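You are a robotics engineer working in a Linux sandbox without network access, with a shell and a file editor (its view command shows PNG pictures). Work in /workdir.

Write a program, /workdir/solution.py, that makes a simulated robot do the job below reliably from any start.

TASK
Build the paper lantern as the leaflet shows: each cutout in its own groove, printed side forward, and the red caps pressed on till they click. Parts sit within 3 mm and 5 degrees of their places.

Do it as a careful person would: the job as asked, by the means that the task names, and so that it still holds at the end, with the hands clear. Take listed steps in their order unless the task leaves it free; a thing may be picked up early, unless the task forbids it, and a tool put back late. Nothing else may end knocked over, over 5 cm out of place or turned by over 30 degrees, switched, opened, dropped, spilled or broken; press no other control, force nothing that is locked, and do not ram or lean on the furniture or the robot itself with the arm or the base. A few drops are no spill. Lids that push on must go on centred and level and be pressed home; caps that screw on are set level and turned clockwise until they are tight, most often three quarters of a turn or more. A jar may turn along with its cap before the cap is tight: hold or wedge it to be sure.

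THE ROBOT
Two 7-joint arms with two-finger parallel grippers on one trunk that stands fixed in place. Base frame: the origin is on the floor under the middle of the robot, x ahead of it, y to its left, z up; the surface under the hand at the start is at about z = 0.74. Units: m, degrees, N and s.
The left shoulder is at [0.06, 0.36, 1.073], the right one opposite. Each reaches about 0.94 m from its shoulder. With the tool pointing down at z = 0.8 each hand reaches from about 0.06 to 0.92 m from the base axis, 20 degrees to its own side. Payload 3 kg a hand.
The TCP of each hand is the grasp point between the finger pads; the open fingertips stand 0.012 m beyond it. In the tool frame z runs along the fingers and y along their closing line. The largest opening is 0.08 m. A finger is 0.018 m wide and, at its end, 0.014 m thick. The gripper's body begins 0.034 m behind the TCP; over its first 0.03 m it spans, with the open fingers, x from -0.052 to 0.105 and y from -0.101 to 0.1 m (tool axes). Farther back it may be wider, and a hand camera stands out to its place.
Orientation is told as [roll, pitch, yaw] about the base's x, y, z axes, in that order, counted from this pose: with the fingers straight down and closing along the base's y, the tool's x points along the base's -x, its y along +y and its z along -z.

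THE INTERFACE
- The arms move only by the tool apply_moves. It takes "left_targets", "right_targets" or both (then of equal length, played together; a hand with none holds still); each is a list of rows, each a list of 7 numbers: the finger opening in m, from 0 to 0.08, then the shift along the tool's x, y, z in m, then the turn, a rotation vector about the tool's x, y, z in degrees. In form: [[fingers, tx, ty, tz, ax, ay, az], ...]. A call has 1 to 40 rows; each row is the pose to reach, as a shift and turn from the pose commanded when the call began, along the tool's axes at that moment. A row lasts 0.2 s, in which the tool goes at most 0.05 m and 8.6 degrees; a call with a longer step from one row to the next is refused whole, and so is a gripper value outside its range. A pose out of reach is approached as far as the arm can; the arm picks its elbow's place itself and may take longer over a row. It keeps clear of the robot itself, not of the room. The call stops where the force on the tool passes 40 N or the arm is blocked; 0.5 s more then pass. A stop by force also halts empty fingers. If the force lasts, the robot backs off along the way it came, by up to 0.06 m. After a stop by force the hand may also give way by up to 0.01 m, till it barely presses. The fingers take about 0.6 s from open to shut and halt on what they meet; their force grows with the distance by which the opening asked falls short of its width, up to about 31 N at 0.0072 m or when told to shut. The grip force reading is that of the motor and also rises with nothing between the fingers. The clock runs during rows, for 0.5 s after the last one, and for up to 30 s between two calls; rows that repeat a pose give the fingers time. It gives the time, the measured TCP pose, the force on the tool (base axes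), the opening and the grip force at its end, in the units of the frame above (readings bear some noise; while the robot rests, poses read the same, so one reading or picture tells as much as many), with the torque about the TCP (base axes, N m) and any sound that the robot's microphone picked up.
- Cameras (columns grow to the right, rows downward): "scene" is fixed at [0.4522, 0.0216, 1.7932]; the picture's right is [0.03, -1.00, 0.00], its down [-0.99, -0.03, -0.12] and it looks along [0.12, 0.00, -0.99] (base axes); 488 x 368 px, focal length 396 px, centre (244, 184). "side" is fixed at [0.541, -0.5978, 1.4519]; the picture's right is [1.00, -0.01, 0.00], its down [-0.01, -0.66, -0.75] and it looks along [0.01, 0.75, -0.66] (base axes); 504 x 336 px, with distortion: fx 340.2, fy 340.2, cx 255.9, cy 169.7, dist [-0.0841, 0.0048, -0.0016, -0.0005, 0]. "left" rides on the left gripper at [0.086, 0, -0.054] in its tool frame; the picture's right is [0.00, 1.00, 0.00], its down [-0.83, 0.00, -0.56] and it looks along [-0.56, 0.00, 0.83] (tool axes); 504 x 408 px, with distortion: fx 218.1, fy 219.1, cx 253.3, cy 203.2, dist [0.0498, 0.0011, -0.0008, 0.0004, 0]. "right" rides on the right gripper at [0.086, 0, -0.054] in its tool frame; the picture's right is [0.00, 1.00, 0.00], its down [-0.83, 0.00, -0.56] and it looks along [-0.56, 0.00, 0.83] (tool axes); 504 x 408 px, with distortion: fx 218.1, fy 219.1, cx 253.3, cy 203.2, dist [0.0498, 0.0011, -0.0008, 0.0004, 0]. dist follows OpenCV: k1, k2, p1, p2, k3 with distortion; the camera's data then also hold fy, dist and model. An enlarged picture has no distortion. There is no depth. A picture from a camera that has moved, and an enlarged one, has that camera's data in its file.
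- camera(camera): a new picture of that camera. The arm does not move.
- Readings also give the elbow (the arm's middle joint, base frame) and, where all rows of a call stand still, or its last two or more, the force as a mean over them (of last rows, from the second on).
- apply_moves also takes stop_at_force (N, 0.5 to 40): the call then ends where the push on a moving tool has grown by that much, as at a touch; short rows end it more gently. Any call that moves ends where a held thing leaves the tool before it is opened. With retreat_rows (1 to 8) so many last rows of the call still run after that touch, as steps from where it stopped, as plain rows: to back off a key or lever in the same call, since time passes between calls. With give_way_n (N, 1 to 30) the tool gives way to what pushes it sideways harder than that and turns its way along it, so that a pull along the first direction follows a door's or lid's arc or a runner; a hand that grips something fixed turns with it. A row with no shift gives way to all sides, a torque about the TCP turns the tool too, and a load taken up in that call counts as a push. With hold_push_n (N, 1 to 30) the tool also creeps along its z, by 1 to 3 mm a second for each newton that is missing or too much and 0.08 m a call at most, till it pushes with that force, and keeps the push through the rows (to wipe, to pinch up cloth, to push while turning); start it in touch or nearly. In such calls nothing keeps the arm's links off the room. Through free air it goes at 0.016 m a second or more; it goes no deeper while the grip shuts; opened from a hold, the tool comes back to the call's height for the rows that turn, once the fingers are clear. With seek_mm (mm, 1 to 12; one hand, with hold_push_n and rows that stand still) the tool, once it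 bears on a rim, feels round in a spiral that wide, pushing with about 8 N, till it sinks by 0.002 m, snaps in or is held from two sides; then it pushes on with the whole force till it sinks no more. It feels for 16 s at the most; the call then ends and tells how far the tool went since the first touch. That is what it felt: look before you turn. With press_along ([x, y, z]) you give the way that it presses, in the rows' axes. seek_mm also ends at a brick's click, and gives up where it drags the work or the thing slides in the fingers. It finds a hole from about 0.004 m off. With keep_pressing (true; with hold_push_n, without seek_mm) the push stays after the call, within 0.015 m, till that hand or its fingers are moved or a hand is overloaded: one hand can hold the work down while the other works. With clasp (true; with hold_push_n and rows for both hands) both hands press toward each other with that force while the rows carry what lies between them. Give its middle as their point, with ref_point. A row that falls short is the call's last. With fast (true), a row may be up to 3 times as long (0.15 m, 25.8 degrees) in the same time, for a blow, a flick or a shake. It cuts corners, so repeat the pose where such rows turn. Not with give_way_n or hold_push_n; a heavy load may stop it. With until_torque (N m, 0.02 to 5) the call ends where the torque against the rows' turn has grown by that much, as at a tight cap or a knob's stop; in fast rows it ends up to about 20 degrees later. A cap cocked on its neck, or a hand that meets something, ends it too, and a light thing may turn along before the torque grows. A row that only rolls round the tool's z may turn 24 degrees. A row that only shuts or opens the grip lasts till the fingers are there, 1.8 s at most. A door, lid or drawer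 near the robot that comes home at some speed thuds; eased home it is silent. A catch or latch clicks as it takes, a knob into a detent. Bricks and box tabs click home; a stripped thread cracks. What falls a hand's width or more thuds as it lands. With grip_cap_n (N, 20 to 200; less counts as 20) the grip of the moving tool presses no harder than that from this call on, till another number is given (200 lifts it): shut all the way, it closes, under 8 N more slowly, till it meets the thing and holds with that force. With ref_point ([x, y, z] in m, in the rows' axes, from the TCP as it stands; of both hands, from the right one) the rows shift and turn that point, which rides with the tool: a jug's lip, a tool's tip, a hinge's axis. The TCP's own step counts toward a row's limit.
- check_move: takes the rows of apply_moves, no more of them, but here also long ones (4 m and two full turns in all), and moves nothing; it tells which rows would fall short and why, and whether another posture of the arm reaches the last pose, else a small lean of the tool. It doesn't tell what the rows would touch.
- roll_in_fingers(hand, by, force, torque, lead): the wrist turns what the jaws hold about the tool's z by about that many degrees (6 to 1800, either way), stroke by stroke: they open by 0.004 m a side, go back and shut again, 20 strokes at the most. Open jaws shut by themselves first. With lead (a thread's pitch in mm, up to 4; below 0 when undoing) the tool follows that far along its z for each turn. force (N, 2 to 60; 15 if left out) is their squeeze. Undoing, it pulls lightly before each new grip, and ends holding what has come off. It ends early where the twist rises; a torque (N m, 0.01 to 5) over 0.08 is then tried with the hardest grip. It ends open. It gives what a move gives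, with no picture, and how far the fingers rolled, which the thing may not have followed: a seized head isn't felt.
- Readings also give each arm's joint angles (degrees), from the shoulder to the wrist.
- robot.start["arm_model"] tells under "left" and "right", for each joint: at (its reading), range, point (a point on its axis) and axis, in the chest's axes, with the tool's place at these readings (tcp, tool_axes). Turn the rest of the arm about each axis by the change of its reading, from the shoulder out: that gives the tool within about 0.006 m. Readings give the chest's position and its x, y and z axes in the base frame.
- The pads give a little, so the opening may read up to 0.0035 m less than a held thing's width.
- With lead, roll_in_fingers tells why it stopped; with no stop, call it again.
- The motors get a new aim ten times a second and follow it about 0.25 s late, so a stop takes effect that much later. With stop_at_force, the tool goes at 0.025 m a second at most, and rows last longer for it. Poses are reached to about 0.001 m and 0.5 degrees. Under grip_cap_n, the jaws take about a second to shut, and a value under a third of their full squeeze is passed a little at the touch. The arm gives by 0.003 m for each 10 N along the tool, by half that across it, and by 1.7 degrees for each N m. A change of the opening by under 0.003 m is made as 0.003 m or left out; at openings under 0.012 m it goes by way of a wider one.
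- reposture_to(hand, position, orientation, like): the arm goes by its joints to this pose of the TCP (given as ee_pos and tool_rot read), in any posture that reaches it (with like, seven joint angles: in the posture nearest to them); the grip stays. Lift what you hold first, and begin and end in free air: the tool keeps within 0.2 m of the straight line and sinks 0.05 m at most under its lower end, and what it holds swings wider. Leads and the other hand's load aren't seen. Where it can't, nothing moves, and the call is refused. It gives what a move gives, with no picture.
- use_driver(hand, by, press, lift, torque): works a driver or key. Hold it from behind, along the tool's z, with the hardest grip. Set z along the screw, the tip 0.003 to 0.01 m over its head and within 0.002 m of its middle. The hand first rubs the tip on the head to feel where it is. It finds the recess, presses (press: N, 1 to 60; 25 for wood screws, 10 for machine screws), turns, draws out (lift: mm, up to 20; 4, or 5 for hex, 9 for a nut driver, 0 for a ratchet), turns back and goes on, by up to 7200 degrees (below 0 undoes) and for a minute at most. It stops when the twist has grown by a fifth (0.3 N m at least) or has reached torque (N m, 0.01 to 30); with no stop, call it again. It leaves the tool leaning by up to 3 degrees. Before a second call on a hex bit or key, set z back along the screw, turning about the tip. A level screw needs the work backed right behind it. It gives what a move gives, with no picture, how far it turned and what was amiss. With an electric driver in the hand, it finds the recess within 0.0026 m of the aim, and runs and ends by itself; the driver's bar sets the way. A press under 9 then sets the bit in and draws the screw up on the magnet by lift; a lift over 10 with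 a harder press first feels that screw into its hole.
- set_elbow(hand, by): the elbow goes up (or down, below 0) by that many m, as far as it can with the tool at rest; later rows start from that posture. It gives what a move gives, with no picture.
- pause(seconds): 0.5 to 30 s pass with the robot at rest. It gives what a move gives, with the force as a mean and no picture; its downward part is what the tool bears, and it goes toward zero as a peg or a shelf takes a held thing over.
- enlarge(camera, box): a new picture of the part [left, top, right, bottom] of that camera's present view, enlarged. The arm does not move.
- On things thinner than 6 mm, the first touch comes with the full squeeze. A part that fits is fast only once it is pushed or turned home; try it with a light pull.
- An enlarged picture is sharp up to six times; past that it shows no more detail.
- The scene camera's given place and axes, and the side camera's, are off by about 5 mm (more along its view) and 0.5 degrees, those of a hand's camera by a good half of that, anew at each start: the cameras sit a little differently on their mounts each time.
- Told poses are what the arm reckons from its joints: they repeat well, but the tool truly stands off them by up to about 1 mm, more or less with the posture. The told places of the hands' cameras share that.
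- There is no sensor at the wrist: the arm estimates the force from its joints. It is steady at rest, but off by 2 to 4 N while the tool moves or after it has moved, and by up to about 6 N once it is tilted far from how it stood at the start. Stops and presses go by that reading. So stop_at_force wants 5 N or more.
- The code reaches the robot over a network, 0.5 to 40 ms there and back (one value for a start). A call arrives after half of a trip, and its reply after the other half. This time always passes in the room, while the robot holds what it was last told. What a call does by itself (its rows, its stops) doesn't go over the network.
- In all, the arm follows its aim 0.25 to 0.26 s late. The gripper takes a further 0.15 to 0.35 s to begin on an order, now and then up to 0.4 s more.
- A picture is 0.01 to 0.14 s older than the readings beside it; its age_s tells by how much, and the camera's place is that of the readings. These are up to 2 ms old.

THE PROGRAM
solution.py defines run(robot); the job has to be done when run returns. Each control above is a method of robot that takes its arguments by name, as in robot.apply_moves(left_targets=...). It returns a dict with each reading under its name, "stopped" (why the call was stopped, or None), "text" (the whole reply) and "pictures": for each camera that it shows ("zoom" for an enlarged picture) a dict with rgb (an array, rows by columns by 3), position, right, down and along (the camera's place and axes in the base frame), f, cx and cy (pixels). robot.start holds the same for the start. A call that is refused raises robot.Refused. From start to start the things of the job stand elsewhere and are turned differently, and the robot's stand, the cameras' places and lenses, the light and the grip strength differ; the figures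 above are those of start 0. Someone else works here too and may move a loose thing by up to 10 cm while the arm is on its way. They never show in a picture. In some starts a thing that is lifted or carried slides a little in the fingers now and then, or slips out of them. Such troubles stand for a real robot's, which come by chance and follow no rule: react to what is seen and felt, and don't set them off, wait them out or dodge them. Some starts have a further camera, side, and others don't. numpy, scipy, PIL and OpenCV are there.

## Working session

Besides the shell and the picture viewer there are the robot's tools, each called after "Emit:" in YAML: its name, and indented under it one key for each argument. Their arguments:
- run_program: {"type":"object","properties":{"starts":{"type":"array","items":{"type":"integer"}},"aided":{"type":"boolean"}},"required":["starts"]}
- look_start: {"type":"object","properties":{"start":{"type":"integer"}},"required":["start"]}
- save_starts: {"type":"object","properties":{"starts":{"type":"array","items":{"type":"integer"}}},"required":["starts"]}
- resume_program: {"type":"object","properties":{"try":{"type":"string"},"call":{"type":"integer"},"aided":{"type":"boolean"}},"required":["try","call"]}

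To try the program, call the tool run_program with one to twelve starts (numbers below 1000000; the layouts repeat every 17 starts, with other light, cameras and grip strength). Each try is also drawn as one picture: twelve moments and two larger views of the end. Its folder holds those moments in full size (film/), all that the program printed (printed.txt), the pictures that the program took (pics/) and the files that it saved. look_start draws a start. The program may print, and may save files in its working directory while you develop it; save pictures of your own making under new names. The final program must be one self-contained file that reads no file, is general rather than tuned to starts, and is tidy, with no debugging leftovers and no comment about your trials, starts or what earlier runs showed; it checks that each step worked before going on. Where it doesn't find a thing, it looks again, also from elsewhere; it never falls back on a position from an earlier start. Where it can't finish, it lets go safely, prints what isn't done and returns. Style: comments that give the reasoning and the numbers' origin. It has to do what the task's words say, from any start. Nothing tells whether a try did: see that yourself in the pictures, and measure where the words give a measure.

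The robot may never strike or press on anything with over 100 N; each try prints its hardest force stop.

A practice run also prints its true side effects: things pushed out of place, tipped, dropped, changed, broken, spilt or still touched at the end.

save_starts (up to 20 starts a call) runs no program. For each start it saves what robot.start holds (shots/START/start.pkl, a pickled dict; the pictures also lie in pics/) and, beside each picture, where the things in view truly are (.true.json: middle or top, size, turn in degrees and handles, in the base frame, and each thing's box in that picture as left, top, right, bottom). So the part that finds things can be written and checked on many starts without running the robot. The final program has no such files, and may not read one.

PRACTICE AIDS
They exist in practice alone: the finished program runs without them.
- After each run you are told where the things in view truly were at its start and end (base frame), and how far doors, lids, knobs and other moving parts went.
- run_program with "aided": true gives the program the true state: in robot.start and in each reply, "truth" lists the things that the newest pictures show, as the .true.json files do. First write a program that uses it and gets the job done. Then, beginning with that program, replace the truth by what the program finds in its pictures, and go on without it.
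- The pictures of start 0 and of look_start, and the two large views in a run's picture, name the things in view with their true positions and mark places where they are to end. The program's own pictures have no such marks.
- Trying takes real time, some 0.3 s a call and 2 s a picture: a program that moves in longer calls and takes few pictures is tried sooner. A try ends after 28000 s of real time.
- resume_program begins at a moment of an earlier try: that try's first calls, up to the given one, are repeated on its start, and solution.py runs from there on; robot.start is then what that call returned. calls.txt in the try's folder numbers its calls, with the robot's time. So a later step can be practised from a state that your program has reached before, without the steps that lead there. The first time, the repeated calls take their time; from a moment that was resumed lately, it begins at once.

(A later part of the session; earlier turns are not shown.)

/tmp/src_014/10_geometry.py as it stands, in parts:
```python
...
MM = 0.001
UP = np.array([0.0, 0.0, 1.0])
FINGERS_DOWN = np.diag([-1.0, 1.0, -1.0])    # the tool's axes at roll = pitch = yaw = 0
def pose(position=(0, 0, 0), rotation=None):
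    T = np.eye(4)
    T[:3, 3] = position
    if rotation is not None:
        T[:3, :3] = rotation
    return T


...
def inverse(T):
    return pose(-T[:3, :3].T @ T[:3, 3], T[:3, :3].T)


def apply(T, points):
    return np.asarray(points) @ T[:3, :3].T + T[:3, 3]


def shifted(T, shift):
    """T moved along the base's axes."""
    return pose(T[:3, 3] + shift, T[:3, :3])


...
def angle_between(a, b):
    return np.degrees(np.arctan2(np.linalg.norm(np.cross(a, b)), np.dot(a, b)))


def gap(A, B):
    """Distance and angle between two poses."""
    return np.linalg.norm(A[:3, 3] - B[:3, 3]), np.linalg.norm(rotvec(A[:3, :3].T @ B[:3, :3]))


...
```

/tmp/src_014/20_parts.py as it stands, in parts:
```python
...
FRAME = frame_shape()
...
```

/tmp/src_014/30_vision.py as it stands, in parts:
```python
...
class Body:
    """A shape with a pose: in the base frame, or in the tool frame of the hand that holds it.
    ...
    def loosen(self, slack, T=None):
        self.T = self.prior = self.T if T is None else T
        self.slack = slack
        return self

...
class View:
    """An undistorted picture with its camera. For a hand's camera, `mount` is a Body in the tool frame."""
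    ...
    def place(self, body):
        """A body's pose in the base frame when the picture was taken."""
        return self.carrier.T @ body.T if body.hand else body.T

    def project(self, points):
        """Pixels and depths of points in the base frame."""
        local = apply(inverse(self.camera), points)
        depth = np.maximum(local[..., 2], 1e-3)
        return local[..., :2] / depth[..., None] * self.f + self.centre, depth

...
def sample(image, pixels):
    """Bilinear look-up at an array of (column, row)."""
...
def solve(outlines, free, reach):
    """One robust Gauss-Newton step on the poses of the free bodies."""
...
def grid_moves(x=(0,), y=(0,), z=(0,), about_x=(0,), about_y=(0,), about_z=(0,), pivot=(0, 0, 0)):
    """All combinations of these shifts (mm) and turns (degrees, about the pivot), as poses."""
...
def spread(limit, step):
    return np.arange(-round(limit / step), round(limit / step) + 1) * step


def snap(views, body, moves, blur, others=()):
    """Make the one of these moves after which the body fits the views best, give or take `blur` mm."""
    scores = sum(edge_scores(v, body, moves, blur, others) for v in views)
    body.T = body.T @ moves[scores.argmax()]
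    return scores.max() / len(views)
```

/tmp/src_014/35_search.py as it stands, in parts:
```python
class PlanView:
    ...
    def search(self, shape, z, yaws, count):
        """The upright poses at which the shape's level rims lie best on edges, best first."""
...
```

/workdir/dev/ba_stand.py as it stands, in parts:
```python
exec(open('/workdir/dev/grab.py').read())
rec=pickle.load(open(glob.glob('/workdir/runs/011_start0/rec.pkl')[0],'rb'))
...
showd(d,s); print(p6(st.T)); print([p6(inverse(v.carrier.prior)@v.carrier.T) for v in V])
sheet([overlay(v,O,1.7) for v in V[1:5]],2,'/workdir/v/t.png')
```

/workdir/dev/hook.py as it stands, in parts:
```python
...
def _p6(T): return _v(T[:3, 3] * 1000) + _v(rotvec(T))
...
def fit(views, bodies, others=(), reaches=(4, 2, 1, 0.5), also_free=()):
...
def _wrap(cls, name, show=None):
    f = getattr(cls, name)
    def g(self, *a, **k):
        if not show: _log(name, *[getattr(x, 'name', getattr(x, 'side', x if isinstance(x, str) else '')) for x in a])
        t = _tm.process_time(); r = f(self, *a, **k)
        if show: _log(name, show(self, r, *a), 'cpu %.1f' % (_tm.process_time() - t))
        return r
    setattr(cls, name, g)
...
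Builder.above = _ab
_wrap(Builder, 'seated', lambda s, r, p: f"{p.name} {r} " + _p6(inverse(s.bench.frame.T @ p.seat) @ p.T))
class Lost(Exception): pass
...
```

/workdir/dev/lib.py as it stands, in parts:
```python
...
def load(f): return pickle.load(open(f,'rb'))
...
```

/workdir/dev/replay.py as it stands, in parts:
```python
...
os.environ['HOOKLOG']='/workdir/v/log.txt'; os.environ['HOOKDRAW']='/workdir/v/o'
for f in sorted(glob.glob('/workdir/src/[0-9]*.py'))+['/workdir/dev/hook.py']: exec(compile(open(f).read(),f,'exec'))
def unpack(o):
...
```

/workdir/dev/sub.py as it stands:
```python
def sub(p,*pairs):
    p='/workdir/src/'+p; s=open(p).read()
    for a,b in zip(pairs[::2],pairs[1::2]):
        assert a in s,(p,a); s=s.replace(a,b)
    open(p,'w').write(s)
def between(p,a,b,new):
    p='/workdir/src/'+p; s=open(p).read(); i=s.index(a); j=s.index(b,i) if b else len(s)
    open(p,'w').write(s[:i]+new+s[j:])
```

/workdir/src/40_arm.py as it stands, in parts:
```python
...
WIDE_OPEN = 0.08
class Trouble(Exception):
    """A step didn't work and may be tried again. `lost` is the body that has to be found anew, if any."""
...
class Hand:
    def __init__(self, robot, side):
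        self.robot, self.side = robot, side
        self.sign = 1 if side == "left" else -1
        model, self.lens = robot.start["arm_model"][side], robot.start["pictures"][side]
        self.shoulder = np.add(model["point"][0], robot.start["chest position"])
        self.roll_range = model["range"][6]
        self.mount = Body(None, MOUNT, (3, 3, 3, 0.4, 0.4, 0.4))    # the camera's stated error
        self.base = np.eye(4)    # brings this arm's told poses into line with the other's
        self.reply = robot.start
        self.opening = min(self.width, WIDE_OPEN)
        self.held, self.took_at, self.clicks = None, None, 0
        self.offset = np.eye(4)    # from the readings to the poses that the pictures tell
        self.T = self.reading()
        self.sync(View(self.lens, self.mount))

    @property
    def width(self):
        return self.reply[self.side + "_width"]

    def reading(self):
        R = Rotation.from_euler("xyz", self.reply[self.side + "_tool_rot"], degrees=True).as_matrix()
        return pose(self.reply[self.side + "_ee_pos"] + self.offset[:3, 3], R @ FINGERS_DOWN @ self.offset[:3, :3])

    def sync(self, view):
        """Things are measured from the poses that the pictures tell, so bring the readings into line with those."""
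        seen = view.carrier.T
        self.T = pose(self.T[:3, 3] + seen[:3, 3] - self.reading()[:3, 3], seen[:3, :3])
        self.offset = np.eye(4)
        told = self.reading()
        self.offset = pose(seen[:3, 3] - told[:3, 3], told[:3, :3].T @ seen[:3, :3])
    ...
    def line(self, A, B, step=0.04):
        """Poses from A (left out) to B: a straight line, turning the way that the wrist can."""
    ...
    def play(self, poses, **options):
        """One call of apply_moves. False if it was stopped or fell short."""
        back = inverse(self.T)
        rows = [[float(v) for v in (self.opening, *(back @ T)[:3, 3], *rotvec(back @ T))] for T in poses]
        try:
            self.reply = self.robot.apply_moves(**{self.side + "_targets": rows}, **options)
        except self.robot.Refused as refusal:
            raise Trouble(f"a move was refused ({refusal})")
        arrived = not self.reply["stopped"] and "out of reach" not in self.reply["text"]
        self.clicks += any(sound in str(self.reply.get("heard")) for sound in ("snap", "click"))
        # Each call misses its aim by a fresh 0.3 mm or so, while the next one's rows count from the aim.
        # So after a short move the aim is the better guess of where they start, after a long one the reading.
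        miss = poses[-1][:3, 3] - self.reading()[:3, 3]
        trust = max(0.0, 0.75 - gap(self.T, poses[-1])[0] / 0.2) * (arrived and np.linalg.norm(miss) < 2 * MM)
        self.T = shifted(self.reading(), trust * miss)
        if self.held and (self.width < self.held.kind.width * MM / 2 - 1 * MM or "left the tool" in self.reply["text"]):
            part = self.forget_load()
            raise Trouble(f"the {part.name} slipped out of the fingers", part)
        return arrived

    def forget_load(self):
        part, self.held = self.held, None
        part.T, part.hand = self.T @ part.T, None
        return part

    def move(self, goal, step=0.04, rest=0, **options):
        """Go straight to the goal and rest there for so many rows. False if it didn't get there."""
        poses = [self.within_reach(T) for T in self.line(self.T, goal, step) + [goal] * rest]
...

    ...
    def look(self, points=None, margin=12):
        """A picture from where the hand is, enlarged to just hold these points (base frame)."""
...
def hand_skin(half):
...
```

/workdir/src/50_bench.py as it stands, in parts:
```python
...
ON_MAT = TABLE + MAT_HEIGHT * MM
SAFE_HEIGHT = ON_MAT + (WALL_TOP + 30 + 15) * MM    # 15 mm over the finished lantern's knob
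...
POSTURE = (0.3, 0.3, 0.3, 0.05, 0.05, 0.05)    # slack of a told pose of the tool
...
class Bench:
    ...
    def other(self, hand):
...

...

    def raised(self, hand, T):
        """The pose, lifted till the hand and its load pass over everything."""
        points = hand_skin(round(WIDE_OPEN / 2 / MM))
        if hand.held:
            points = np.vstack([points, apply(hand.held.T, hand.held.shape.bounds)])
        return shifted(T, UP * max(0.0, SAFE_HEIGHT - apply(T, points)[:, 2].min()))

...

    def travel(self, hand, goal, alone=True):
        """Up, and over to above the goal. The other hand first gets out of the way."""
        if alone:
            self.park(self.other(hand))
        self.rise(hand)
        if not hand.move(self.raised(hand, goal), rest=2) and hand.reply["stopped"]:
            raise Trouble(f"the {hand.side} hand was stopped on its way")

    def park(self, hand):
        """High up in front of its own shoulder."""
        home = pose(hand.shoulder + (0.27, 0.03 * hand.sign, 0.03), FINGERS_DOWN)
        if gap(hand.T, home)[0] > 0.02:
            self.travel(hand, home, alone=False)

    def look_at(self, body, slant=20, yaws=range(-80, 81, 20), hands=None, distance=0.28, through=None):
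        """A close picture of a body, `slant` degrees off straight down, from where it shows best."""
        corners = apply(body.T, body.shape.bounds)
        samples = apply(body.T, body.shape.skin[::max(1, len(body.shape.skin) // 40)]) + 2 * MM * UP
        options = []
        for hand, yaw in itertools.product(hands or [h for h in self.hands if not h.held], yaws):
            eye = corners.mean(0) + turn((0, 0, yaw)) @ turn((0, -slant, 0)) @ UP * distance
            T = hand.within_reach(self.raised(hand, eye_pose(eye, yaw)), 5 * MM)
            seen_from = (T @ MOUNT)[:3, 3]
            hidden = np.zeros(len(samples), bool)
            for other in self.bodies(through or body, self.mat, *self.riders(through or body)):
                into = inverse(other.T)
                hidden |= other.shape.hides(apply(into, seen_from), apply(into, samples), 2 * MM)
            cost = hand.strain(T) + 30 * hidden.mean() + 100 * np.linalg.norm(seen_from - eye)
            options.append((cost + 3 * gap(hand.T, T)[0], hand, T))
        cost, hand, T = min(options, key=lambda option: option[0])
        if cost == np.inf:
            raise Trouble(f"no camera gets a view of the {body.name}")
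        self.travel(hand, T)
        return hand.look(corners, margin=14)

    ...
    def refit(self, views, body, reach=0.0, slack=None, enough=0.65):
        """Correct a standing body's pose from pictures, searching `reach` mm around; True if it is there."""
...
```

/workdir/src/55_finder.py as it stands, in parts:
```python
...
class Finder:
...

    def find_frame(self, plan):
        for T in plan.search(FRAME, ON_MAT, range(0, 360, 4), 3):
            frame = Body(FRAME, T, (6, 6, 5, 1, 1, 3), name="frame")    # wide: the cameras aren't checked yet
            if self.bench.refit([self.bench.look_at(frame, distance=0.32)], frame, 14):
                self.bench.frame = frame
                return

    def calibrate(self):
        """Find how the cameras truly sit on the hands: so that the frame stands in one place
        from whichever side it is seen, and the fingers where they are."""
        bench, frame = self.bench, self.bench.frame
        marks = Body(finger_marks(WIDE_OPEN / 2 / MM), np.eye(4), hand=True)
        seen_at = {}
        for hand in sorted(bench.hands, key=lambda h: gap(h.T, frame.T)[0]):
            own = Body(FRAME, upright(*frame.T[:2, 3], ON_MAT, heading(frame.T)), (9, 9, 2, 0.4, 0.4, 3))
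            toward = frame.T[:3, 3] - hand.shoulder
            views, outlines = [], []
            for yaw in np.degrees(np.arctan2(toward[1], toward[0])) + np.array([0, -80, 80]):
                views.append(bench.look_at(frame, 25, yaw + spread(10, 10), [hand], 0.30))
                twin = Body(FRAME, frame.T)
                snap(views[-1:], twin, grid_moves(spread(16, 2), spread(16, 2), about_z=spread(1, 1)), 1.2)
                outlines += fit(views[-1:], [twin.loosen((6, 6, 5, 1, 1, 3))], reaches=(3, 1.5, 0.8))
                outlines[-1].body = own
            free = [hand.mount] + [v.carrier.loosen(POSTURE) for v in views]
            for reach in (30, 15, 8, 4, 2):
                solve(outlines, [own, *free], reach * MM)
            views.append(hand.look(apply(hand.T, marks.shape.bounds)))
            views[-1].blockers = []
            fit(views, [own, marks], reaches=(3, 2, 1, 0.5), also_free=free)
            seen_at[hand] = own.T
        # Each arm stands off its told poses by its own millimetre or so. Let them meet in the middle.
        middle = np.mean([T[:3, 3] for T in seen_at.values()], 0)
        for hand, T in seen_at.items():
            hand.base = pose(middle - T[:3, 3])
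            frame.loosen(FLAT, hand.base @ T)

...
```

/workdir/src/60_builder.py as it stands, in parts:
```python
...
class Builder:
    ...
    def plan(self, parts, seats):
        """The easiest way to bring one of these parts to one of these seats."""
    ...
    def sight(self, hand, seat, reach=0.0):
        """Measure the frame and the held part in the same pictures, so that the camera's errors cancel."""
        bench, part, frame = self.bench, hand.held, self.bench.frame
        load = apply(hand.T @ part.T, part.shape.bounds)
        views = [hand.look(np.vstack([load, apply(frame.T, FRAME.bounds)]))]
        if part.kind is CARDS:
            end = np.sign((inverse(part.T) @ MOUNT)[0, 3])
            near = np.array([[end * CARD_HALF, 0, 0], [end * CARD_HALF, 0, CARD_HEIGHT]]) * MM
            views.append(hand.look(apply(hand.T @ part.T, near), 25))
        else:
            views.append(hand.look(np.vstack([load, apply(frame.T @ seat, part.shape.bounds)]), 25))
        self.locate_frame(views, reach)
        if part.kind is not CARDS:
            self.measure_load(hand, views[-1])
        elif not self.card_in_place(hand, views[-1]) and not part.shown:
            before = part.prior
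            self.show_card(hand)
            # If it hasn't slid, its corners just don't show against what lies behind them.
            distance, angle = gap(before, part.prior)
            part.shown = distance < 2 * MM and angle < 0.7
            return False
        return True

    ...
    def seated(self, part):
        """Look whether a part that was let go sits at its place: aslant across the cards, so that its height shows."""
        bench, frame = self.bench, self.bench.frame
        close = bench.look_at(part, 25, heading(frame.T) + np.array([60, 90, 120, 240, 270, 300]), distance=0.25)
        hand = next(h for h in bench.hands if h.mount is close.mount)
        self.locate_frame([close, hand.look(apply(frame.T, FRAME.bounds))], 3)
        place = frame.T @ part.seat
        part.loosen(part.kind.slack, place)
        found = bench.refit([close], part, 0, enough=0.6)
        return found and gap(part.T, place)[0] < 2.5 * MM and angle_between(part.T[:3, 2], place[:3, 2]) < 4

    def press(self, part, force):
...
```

```bash
cd /workdir; python - <<'E'
exec(open('dev/sub.py').read())
between('55_finder.py','            toward = frame.T[:3, 3] - hand.shoulder','            seen_at[hand] = own.T','''            toward = frame.T[:3, 3] - hand.shoulder
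            yaws = np.degrees(np.arctan2(toward[1], toward[0])) + np.array([0, -80, 80])
            views = [bench.look_at(frame, 25, yaw + spread(10, 10), [hand], 0.30) for yaw in yaws]
            fingers = hand.look(apply(hand.T, marks.shape.bounds))
            fingers.blockers = []
            free = [hand.mount] + [v.carrier.loosen(POSTURE) for v in views]
            for _ in range(3):    # a picture that misled in one round is set right by the better camera of the next
                outlines = [self.frame_in(view, own.T).outlines[0] for view in views]
                for outline in outlines:
                    outline.body = own
                for reach in (30, 15, 8, 4, 2):
                    solve(outlines, [own, *free], reach * MM)
                fit([*views, fingers], [own, marks], reaches=(3, 2, 1, 0.5), also_free=free)
                if own.support > 0.85 and marks.support > 0.6:
                    break
''')
between('55_finder.py','    def find_frame(self','    def calibrate','''    def frame_in(self, view, T):
        """The frame as one picture has it, near this pose. The camera may be 10 mm off where it is told to sit."""
        frame = Body(FRAME, T, name="frame")
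        snap([view], frame, grid_moves(spread(16, 2), spread(16, 2), spread(8, 4), about_z=spread(3, 3)), 1.2)
        snap([view], frame, grid_moves(spread(3, 1), spread(3, 1), spread(4, 2), about_z=spread(2, 1)), 0.5)
        frame.outlines = fit([view], [frame.loosen((6, 6, 5, 1, 1, 3))], reaches=(2.5, 1.5, 0.8, 0.4))
        return frame

    def find_frame(self, plan):
        for T in plan.search(FRAME, ON_MAT, range(0, 360, 4), 3):
            frame = self.frame_in(self.bench.look_at(Body(FRAME, T, name="frame"), distance=0.32), T)
            if frame.support > 0.65:
                self.bench.frame = frame
                return

''')
sub('60_builder.py','''        found = bench.refit([close], part, 0, enough=0.6)
        return found and gap(part.T, place)[0] < 2.5 * MM and angle_between(part.T[:3, 2], place[:3, 2]) < 4''',
'''        found = bench.refit([close], part, 0, enough=0.6)
        seen, part.T = part.T, place
        return found and gap(seen, place)[0] < 3 * MM and angle_between(seen[:3, 2], place[:3, 2]) < 4''')
between('50_bench.py','    def travel(self','    def look_at','''    def travel(self, hand, goal, alone=True):
        """Up, and over to above the goal. The other hand first gets out of the way."""
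        if alone:
            self.park(self.other(hand))
        if hand.wound_up:
            self.park(hand)
        self.rise(hand)
        if not hand.move(self.raised(hand, goal), rest=2) and hand.reply["stopped"]:
            raise Trouble(f"the {hand.side} hand was stopped on its way")

    def park(self, hand):
        """High up in front of its own shoulder. Going by the joints brings the elbow back to the top;
        the tool may sink by 50 mm on such a way."""
        home = pose(hand.shoulder + (0.29, 0.05 * hand.sign, 0.03), FINGERS_DOWN)
        if gap(hand.T, home)[0] > 0.02 or hand.wound_up:
            self.rise(hand, 0.05)
            if not hand.reposture(home, like=(0, -50, 0, 155, 0, 75, 0)):
                hand.move(home)

''')
between('50_bench.py','    def raised(self','    def travel','''    def raised(self, hand, T, spare=0.0):
        """The pose, lifted till the hand and its load pass over everything."""
        points = hand_skin(round(WIDE_OPEN / 2 / MM))
        if hand.held:
            points = np.vstack([points, apply(hand.held.T, hand.held.shape.bounds)])
        return shifted(T, UP * max(0.0, SAFE_HEIGHT + spare - apply(T, points)[:, 2].min()))

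    def rise(self, hand, spare=0.0):
        top = self.raised(hand, hand.T, spare)
        if gap(hand.T, top)[0] > 2 * MM and not hand.move(top, step=0.025) and hand.reply["stopped"]:
            raise Trouble(f"the {hand.side} hand was stopped on its way up")

''')
sub('40_arm.py','''        if self.held and (self.width < self.held.kind.width * MM / 2 - 1 * MM or "left the tool" in self.reply["text"]):
            part = self.forget_load()
            raise Trouble(f"the {part.name} slipped out of the fingers", part)
        return arrived
''','''        self.check_load()
        return arrived

    def reposture(self, T, like):
        """Go to the pose by the joints, into the posture nearest to these angles. False if the arm can't."""
        orientation = Rotation.from_matrix(T[:3, :3] @ FINGERS_DOWN).as_euler("xyz", degrees=True)
        try:
            self.reply = self.robot.reposture_to(hand=self.side, position=T[:3, 3].tolist(),
                                                 orientation=orientation.tolist(), like=[float(a) for a in like])
        except self.robot.Refused:
            return False
        self.T = self.reading()
        self.check_load()
        return not self.reply["stopped"]

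    def check_load(self):
        if self.held and (self.width < self.held.kind.width * MM / 2 - 1 * MM or "left the tool" in self.reply["text"]):
            part = self.forget_load()
            raise Trouble(f"the {part.name} slipped out of the fingers", part)
''','''    def reading(self):''','''    @property
    def wound_up(self):
        """Straight moves let the first and third joints creep against each other, till the elbow sticks out."""
        first, _, third = self.reply[self.side + "_joint angles"][:3]
        return max(abs(first), abs(third)) > 85

    def reading(self):''')
s=open('dev/hook.py').read()
s=s.replace("""_wrap(Builder, 'seated', lambda s, r, p: f"{p.name} {r} " + _p6(inverse(s.bench.frame.T @ p.seat) @ p.T))""","""_wrap(Builder, 'seated', lambda s, r, p: f"{p.name} {r}")""")
open('dev/hook.py','w').write(s)
E
cat > /tmp/t.py <<'E'
exec(open('/workdir/dev/grab.py').read())
R=pickle.load(open('/workdir/runs/016_start2/rec.pkl','rb'))
ims=[]
for st in (3,2,10):
    S=pickle.load(open(f'/workdir/shots/{st}/start.pkl','rb')); v=View(S['pictures']['scene'])
    g=np.stack(np.meshgrid(np.arange(0.6,-0.3,-.002),np.arange(.7,-.7,-.002),indexing='ij'),-1)
    im=sample(v.rgb,v.project(np.dstack([g,np.full(g.shape[:2],.74)]))[0]).copy()
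    for x in np.arange(0,.6,.1): cv2.line(im,(0,int((.6-x)/.002)),(700,int((.6-x)/.002)),(0,255,0),1); cv2.putText(im,'%.1f'%x,(2,int((.6-x)/.002)-2),0,.4,(255,255,0))
    ims.append(im); print(S['pictures']['scene']['position'])
cv2.imwrite('/workdir/v/t.png',np.hstack(ims)[...,::-1])
E
python /tmp/t.py
```

```text
[0.75 0.32 1.73]
[ 0.64 -0.28  1.78]
[0.27 0.49 2.09]
```

View /workdir/v/t.png

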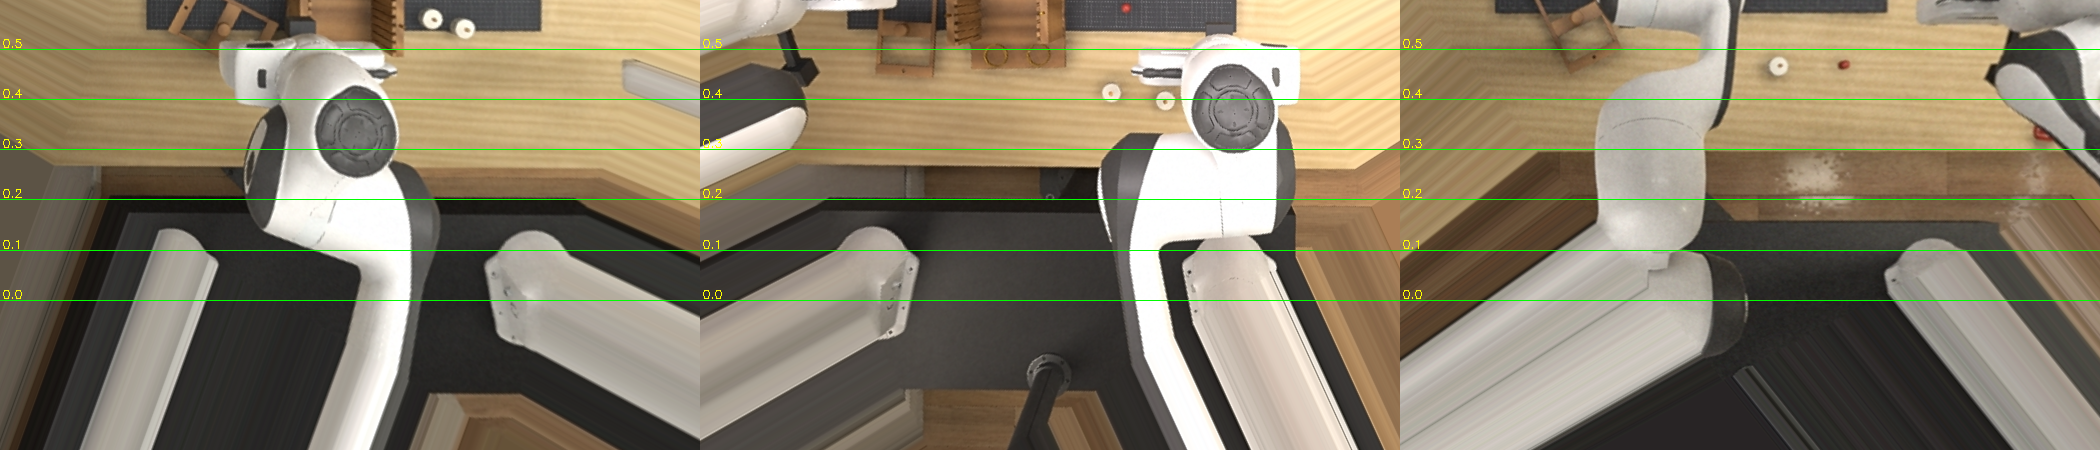

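```bash
cd /workdir; wc -l src/* dev/*; cat src/00_head.py src/10_geometry.py src/20_parts.py
```

```text
    12 src/00_head.py
   201 src/10_geometry.py
   100 src/20_parts.py
   231 src/30_vision.py
    56 src/35_search.py
   232 src/40_arm.py
    63 src/45_kinds.py
   119 src/50_bench.py
   251 src/55_finder.py
   328 src/60_builder.py
    28 dev/ba_fing.py
    41 dev/ba_frame.py
    78 dev/ba_rest.py
    28 dev/ba_stand.py
    25 dev/ba_tea.py
    32 dev/base.py
     7 dev/build.py
     3 dev/ctx.sh
    15 dev/grab.py
    89 dev/hook.py
    76 dev/lib.py
     2 dev/mounts.pkl
    38 dev/reach.py
    21 dev/replay.py
     8 dev/sub.py
    10 dev/sumry.py
     7 dev/t1.py
     9 dev/t2.py
    23 dev/t_search.py
    23 dev/t_search2.py
    14 dev/tile.py
    19 dev/tri.py
    14 dev/truths.py
    27 dev/x_survey.py
  2230 total
import collections
import dataclasses
import functools
import itertools

import cv2
import numpy as np
from scipy import fft, ndimage
from scipy.optimize import linear_sum_assignment
from scipy.spatial.transform import Rotation


# ----------------------------------------------------------------------------------------------
# Poses: 4 x 4 matrices, metres and degrees
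# ----------------------------------------------------------------------------------------------

MM = 0.001
UP = np.array([0.0, 0.0, 1.0])
FINGERS_DOWN = np.diag([-1.0, 1.0, -1.0])    # the tool's axes at roll = pitch = yaw = 0


def pose(position=(0, 0, 0), rotation=None):
    T = np.eye(4)
    T[:3, 3] = position
    if rotation is not None:
        T[:3, :3] = rotation
    return T


def turn(rotvec):
    """Rotation matrix of a rotation vector in degrees."""
    return cv2.Rodrigues(np.radians(np.asarray(rotvec, float)))[0]


def rotvec(R):
    return Rotation.from_matrix(R[:3, :3]).as_rotvec(degrees=True)


def inverse(T):
    return pose(-T[:3, :3].T @ T[:3, 3], T[:3, :3].T)


def apply(T, points):
    return np.asarray(points) @ T[:3, :3].T + T[:3, 3]


def shifted(T, shift):
    """T moved along the base's axes."""
    return pose(T[:3, 3] + shift, T[:3, :3])


def upright(x, y, z, yaw=0.0):
    return pose((x, y, z), turn((0, 0, yaw)))


def heading(T):
    """Direction of a pose's x axis, seen from above."""
    return np.degrees(np.arctan2(T[1, 0], T[0, 0]))


def angle_between(a, b):
    return np.degrees(np.arctan2(np.linalg.norm(np.cross(a, b)), np.dot(a, b)))


def gap(A, B):
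    """Distance and angle between two poses."""
    return np.linalg.norm(A[:3, 3] - B[:3, 3]), np.linalg.norm(rotvec(A[:3, :3].T @ B[:3, :3]))


def unit(v):
    v = np.asarray(v, float)
    return v / np.maximum(np.linalg.norm(v, axis=-1, keepdims=True), 1e-12)


def wrap(angle):
    return (angle + 180.0) % 360.0 - 180.0


def swing(a, b):
    """The smallest rotation that takes direction a to direction b."""
    return turn(unit(np.cross(a, b)) * angle_between(a, b))


# ----------------------------------------------------------------------------------------------
# Shapes: unions of convex solids. They give the edges to look for, what hides what, and clearance
# ----------------------------------------------------------------------------------------------

class Solid:
    """A convex solid, lofted through loops of equally many corners (mm)."""

    def __init__(self, loops, drawn=True):
        V = np.asarray(loops, float) * MM
        rings, n = V.shape[:2]
        self.loops, self.corners, self.drawn = V, V.reshape(-1, 3), drawn
        middle = self.corners.mean(0)
        nxt = np.roll(V, -1, axis=1)
        sides = np.cross(nxt[1:] - V[:-1], V[1:] - nxt[:-1]).reshape(-1, 3)
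        ends = [np.cross(loop, np.roll(loop, -1, axis=0)).sum(0) for loop in (V[0], V[-1])]
        self.normals = unit(np.vstack([sides] + ends))
        on_face = np.vstack([V[:-1].reshape(-1, 3), V[0, 0], V[-1, 0]])
        self.normals *= np.sign(np.sum(self.normals * (on_face - middle), 1))[:, None]
        self.offsets = np.sum(self.normals * on_face, 1)
        self.middle, self.radius = middle, np.linalg.norm(self.corners - middle, axis=1).max()
        # Each edge: its two corners and the two faces that meet in it.
        bottom, top = (rings - 1) * n, (rings - 1) * n + 1
        edges = []
        for r in range(rings):
            for i in range(n):
                edges.append((r * n + i, r * n + (i + 1) % n,
                              (r - 1) * n + i if r else bottom, r * n + i if r < rings - 1 else top))
                if r < rings - 1:
                    edges.append((r * n + i, (r + 1) * n + i, r * n + (i - 1) % n, r * n + i))
        self.edges = np.array(edges)

    def outside(self, points):
        """How far outside each point lies (a lower bound; negative inside)."""
        return (points @ self.normals.T - self.offsets).max(-1)

    def skin(self, spacing):
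        """Points all over the surface, at most so far apart."""
        V = self.loops
        hubs = [np.tile(loop.mean(0), (len(loop), 1)) for loop in (V[0], V[-1])]
        points = []
        for low, high in zip([hubs[0], *V], [*V, hubs[1]]):
            for t in np.linspace(0, 1, int(np.linalg.norm(high - low, axis=1).max() / spacing) + 2):
                loop = low + t * (high - low)
                for a, b in zip(loop, np.roll(loop, -1, axis=0)):
                    points.append(np.linspace(a, b, int(np.linalg.norm(b - a) / spacing) + 1, endpoint=False))
        return np.vstack(points)

    def hides(self, eye, points, grow):
        """Which lines of sight from the eye to the points pass through the solid, grown by so much."""
        rays = points - eye
        t = np.clip((rays @ (self.middle - eye)) / np.sum(rays * rays, 1), 0, 1)
        hit = np.linalg.norm(eye + t[:, None] * rays - self.middle, axis=1) < self.radius + 2 * abs(grow)
        room = self.offsets + grow - self.normals @ eye
        speed = rays[hit] @ self.normals.T
        speed[np.abs(speed) < 1e-12] = 1e-12
        t = room / speed
        enter = np.where(speed < 0, t, 0).max(1)
        leave = np.where(speed > 0, t, 1).min(1)
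        hit[hit] = enter < leave
        return hit


def rectangle(x0, x1, y0, y1, z):
    return [(x0, y0, z), (x1, y0, z), (x1, y1, z), (x0, y1, z)]


def box(x0, x1, y0, y1, z0, z1, drawn=True):
    return Solid([rectangle(x0, x1, y0, y1, z0), rectangle(x0, x1, y0, y1, z1)], drawn)


def lathe(profile, x=0.0, y=0.0, sides=32, drawn=True):
    """A solid of revolution about an upright axis; the profile lists (radius, height)."""
    a = np.arange(sides) * 2 * np.pi / sides
    return Solid([np.c_[x + r * np.cos(a), y + r * np.sin(a), np.full(sides, z)] for r, z in profile], drawn)


def circle(x, y, z, radius):
    """A level circle as a list of chords."""
    a = np.arange(33) * 2 * np.pi / 32
    points = np.c_[x + radius * np.cos(a), y + radius * np.sin(a), np.full(33, z)]
    return list(zip(points[:-1], points[1:]))


class Shape:
    """Solids, plus further lines (pairs of points, mm) such as the rims of holes. One that
    isn't `creased` has rounded edges, and only its silhouette shows sharply."""

    def __init__(self, solids=(), lines=(), creased=True):
        self.solids, self.lines, self.creased = list(solids), np.reshape(lines, (-1, 2, 3)), creased
        parts = [(s.corners[s.edges[:, 0]], s.corners[s.edges[:, 1]],
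                  s.normals[s.edges[:, 2]], s.normals[s.edges[:, 3]]) for s in solids if s.drawn]
        ends = self.lines * MM
        # Two opposite faces make a line a silhouette from wherever it is seen.
        parts.append((ends[:, 0], ends[:, 1], np.tile(UP, (len(ends), 1)), np.tile(-UP, (len(ends), 1))))
        self.a, self.b, self.n1, self.n2 = (np.vstack(p) for p in zip(*parts))
        self.sharp = creased & (np.sum(self.n1 * self.n2, 1) < np.cos(np.radians(40)))
        corners = np.vstack([s.corners for s in solids] + [self.a, self.b])
        self.bounds = np.array(list(itertools.product(*zip(corners.min(0), corners.max(0)))))

    def skin(self):
        return np.vstack([s.skin(4 * MM) for s in self.solids])

    def hides(self, eye, points, grow):
        hidden = np.zeros(len(points), bool)
        for s in self.solids:
            hidden |= s.hides(eye, points, grow)
        return hidden

    def outline(self, eye, spacing):
        """Points on the creases and silhouettes that show from the eye: (points, edge numbers)."""
        front1 = np.sum(self.n1 * (eye - self.a), 1) > 0
        front2 = np.sum(self.n2 * (eye - self.a), 1) > 0
        shown = np.flatnonzero((front1 != front2) | (front1 & self.sharp))
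        a, b = self.a[shown], self.b[shown]
        seen_length = np.linalg.norm(np.cross(unit(a - eye), unit(b - eye)), axis=1)
        counts = np.clip(np.round(seen_length / spacing), 1, 80).astype(int)
        edge = np.repeat(shown, counts)
        along = np.concatenate([(np.arange(c) + 0.5) / c for c in counts])
        points = self.a[edge] + along[:, None] * (self.b[edge] - self.a[edge])
        # An edge that touches a neighbouring solid is a seam or a shadowed corner, no clean edge.
        touching = sum((s.outside(points) < 0.05 * MM for s in self.solids), np.zeros(len(points))) > 1
        keep = ~touching & ~self.hides(eye, points, -0.1 * MM)
        return points[keep], edge[keep]


def joined(pieces):
    """One shape made of several, each given as (shape, pose)."""
    return Shape([Solid(apply(T, s.loops) / MM, s.drawn) for shape, T in pieces for s in shape.solids],
                 np.vstack([apply(T, shape.lines * MM) / MM for shape, T in pieces]), pieces[0][0].creased)


# ----------------------------------------------------------------------------------------------
# The kit and the hand. All sizes (mm) were measured in enlarged pictures taken from several sides
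# ----------------------------------------------------------------------------------------------

TABLE = 0.74           # m, as the robot's description gives it
MAT_HEIGHT = 8.0

# The frame's axes: origin under the middle between the pins, x along the cards, y to the back.
FLOOR, RING_TOP, WALL_TOP, PIN_TOP = 14.0, 20.0, 118.9, 134.0
PIN_X, RING_X, RING_Y, GROOVE_PITCH = 83.0, 42.0, 88.0, 15.0
# A card's axes: origin in the middle of its lower edge, x along it, y to its unprinted back.
CARD_HEIGHT, CARD_HALF = 104.0, 75.0
STAND_FLOOR, STAND_TOP, SLOT_PITCH = 6.0, 31.7, 40.0
ROOF_PLATE = 7.0

# The leaflet's steps 3 to 9, which fill the grooves from the back to the front.
CARD_ORDER = ("diffuser", "star", "mountain", "forest", "village", "fir", "gate")


def rib(x0, x1, y0, y1, z0, z1, bevels, depth):
    """A post whose top is bevelled toward -y and +y, to lead a card in."""
    return Solid([rectangle(x0, x1, y0, y1, z0), rectangle(x0, x1, y0, y1, z1 - depth),
                  rectangle(x0, x1, y0 + bevels[0], y1 - bevels[1], z1)])


def frame_shape():
    solids, lines = [box(-92.7, 92.7, -56.9, 114.6, 0, FLOOR - 0.4)], []    # less its bevels
    for s in (-1, 1):
        solids.append(box(s * 75.9, s * 89.7, -54.9, 54.9, FLOOR - 0.4, WALL_TOP))
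        solids.append(lathe([(3, WALL_TOP), (3, 131.3), (1.8, PIN_TOP)], s * PIN_X, sides=16))
        lines += circle(s * RING_X, RING_Y, RING_TOP, 19.4) + circle(s * RING_X, RING_Y, RING_TOP, 22.55)
        for k in range(8):    # eight ribs leave seven grooves, 3.2 wide and 7.1 at the mouth
            y = (k - 3.5) * GROOVE_PITCH
            solids.append(rib(s * 70, s * 75.9, max(y - 5.9, -54.9), min(y + 5.9, 54.9), FLOOR - 0.4, WALL_TOP,
                              (1.95 * (k > 0), 1.95 * (k < 7)), 3.2))
    solids += [lathe([(22.5, FLOOR), (22.5, RING_TOP - 0.2)], s * RING_X, RING_Y, 12, False) for s in (-1, 1)]
    return Shape(solids, lines)


def roof_shape():
    solids = [box(s * 72.1, s * 93, -56.9, 56.9, 0, ROOF_PLATE) for s in (-1, 1)]
    solids += [box(-72.1, 72.1, s * 49.1, s * 56.9, 0, ROOF_PLATE) for s in (-1, 1)]
    solids += [box(-14.9, 14.9, -49.1, 49.1, 0, ROOF_PLATE), lathe([(13, ROOF_PLATE), (13, 28.3), (12.6, 30)])]
    return Shape(solids, circle(-PIN_X, 0, ROOF_PLATE, 3.8) + circle(PIN_X, 0, ROOF_PLATE, 3.8))


def slot_places(count):
    """Where a stand holds its cards, in its own axes (which are a card's)."""
    return [pose((0, (k - (count - 1) / 2) * SLOT_PITCH * MM, STAND_FLOOR * MM)) for k in range(count)]


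def stand_shape(count):
    """A plate with two rows of posts. The slots are 3.1 wide, and 5.8 at the mouth."""
    end = count * SLOT_PITCH / 2 - 4
    cuts = [-end] + [T[1, 3] / MM + d for T in slot_places(count) for d in (-1.55, 1.55)] + [end]
    posts = [rib(s * 47.9, s * 59.8, a, b, STAND_FLOOR, STAND_TOP, (1.35 * (a > -end), 1.35 * (b < end)), 2.7)
             for s in (-1, 1) for a, b in zip(cuts[::2], cuts[1::2])]
    return Shape([box(-59.8, 59.8, -end, end, 0, STAND_FLOOR)] + posts)


FRAME = frame_shape()
ROOF = roof_shape()
STANDS = {count: stand_shape(count) for count in (3, 4)}
CARD = Shape([box(-CARD_HALF, CARD_HALF, -1.03, 1.03, 0, CARD_HEIGHT)])
TEALIGHT = Shape([lathe([(17.4, 0), (18.46, 1.1), (18.46, 19.7), (17.6, 20.5)]),
                  lathe([(2.6, 20.5), (4.4, 26.4), (3.15, 33.4), (0.7, 39.1)], sides=16)], creased=False)
CAP = Shape([lathe([(9, 0), (9, 14.1), (8, 16.3), (6.8, 18.3), (4.7, 19.5), (2, 20)], sides=24)])
MAT = Shape([box(-390, 390, -160, 160, 0, MAT_HEIGHT)])

FINGERTIP = 12.0    # beyond the TCP


@functools.lru_cache(maxsize=None)
def gripper_shape(half):
    """Fingers (opened by `half` each) and palm: what the hand's own camera sees of it."""
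    solids = [Solid([rectangle(-21, 21, -96, 96, -34), rectangle(-25, 25, -105, 105, -45),
                     rectangle(-27, 27, -105, 105, -126)], False)]
    for s in (-1, 1):
        def across(x, y0, y1, z):
            return rectangle(-x, x, s * (half + y0), s * (half + y1), z)
        solids += [Solid([across(9, 0, 14, FINGERTIP), across(9, 0, 14, -5.3)], False),
                   Solid([across(9, 7.5, 15.3, -5.3), across(10.5, 17.5, 26.5, -24)], False),
                   Solid([across(10.5, 10.5, 26.5, -23), across(10.5, 10.5, 26.5, -34)], False)]
    return Shape(solids)


# The rest of the hand: the box at its back, the camera with its stalk, and the flange.
HAND_REST = Shape([box(-54, -28, -17, 17, -83, -43), box(74, 114, -15, 15, -84, -46), box(20, 80, -6, 6, -98, -66),
                   lathe([(46, -110), (46, -90)], sides=12), lathe([(92, -160), (92, -108)], sides=12)])


def finger_marks(half):
    """Clean edges of the pads and fingers, which show where the camera truly sits on the hand."""
    marks = [((8.9, 9.09, -3), (8.9, 9.09, 8)), ((8.9, 13.99, -3), (8.9, 13.99, 8)),
             ((7.5, 3, 10.82), (7.5, 11, 10.82)), ((-8.9, 2.5, -5.23), (-8.9, 6, -5.23)),
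             ((-7, 7.81, -5.36), (7, 7.81, -5.36)), ((8.9, 2.5, -5.36), (8.9, 6, -5.36)),
             ((9, 16.14, -7), (10, 22.45, -18))]
    return Shape(lines=np.vstack([(np.array(marks) + (0, half, 0)) * (1, s, 1) for s in (-1, 1)]))
```

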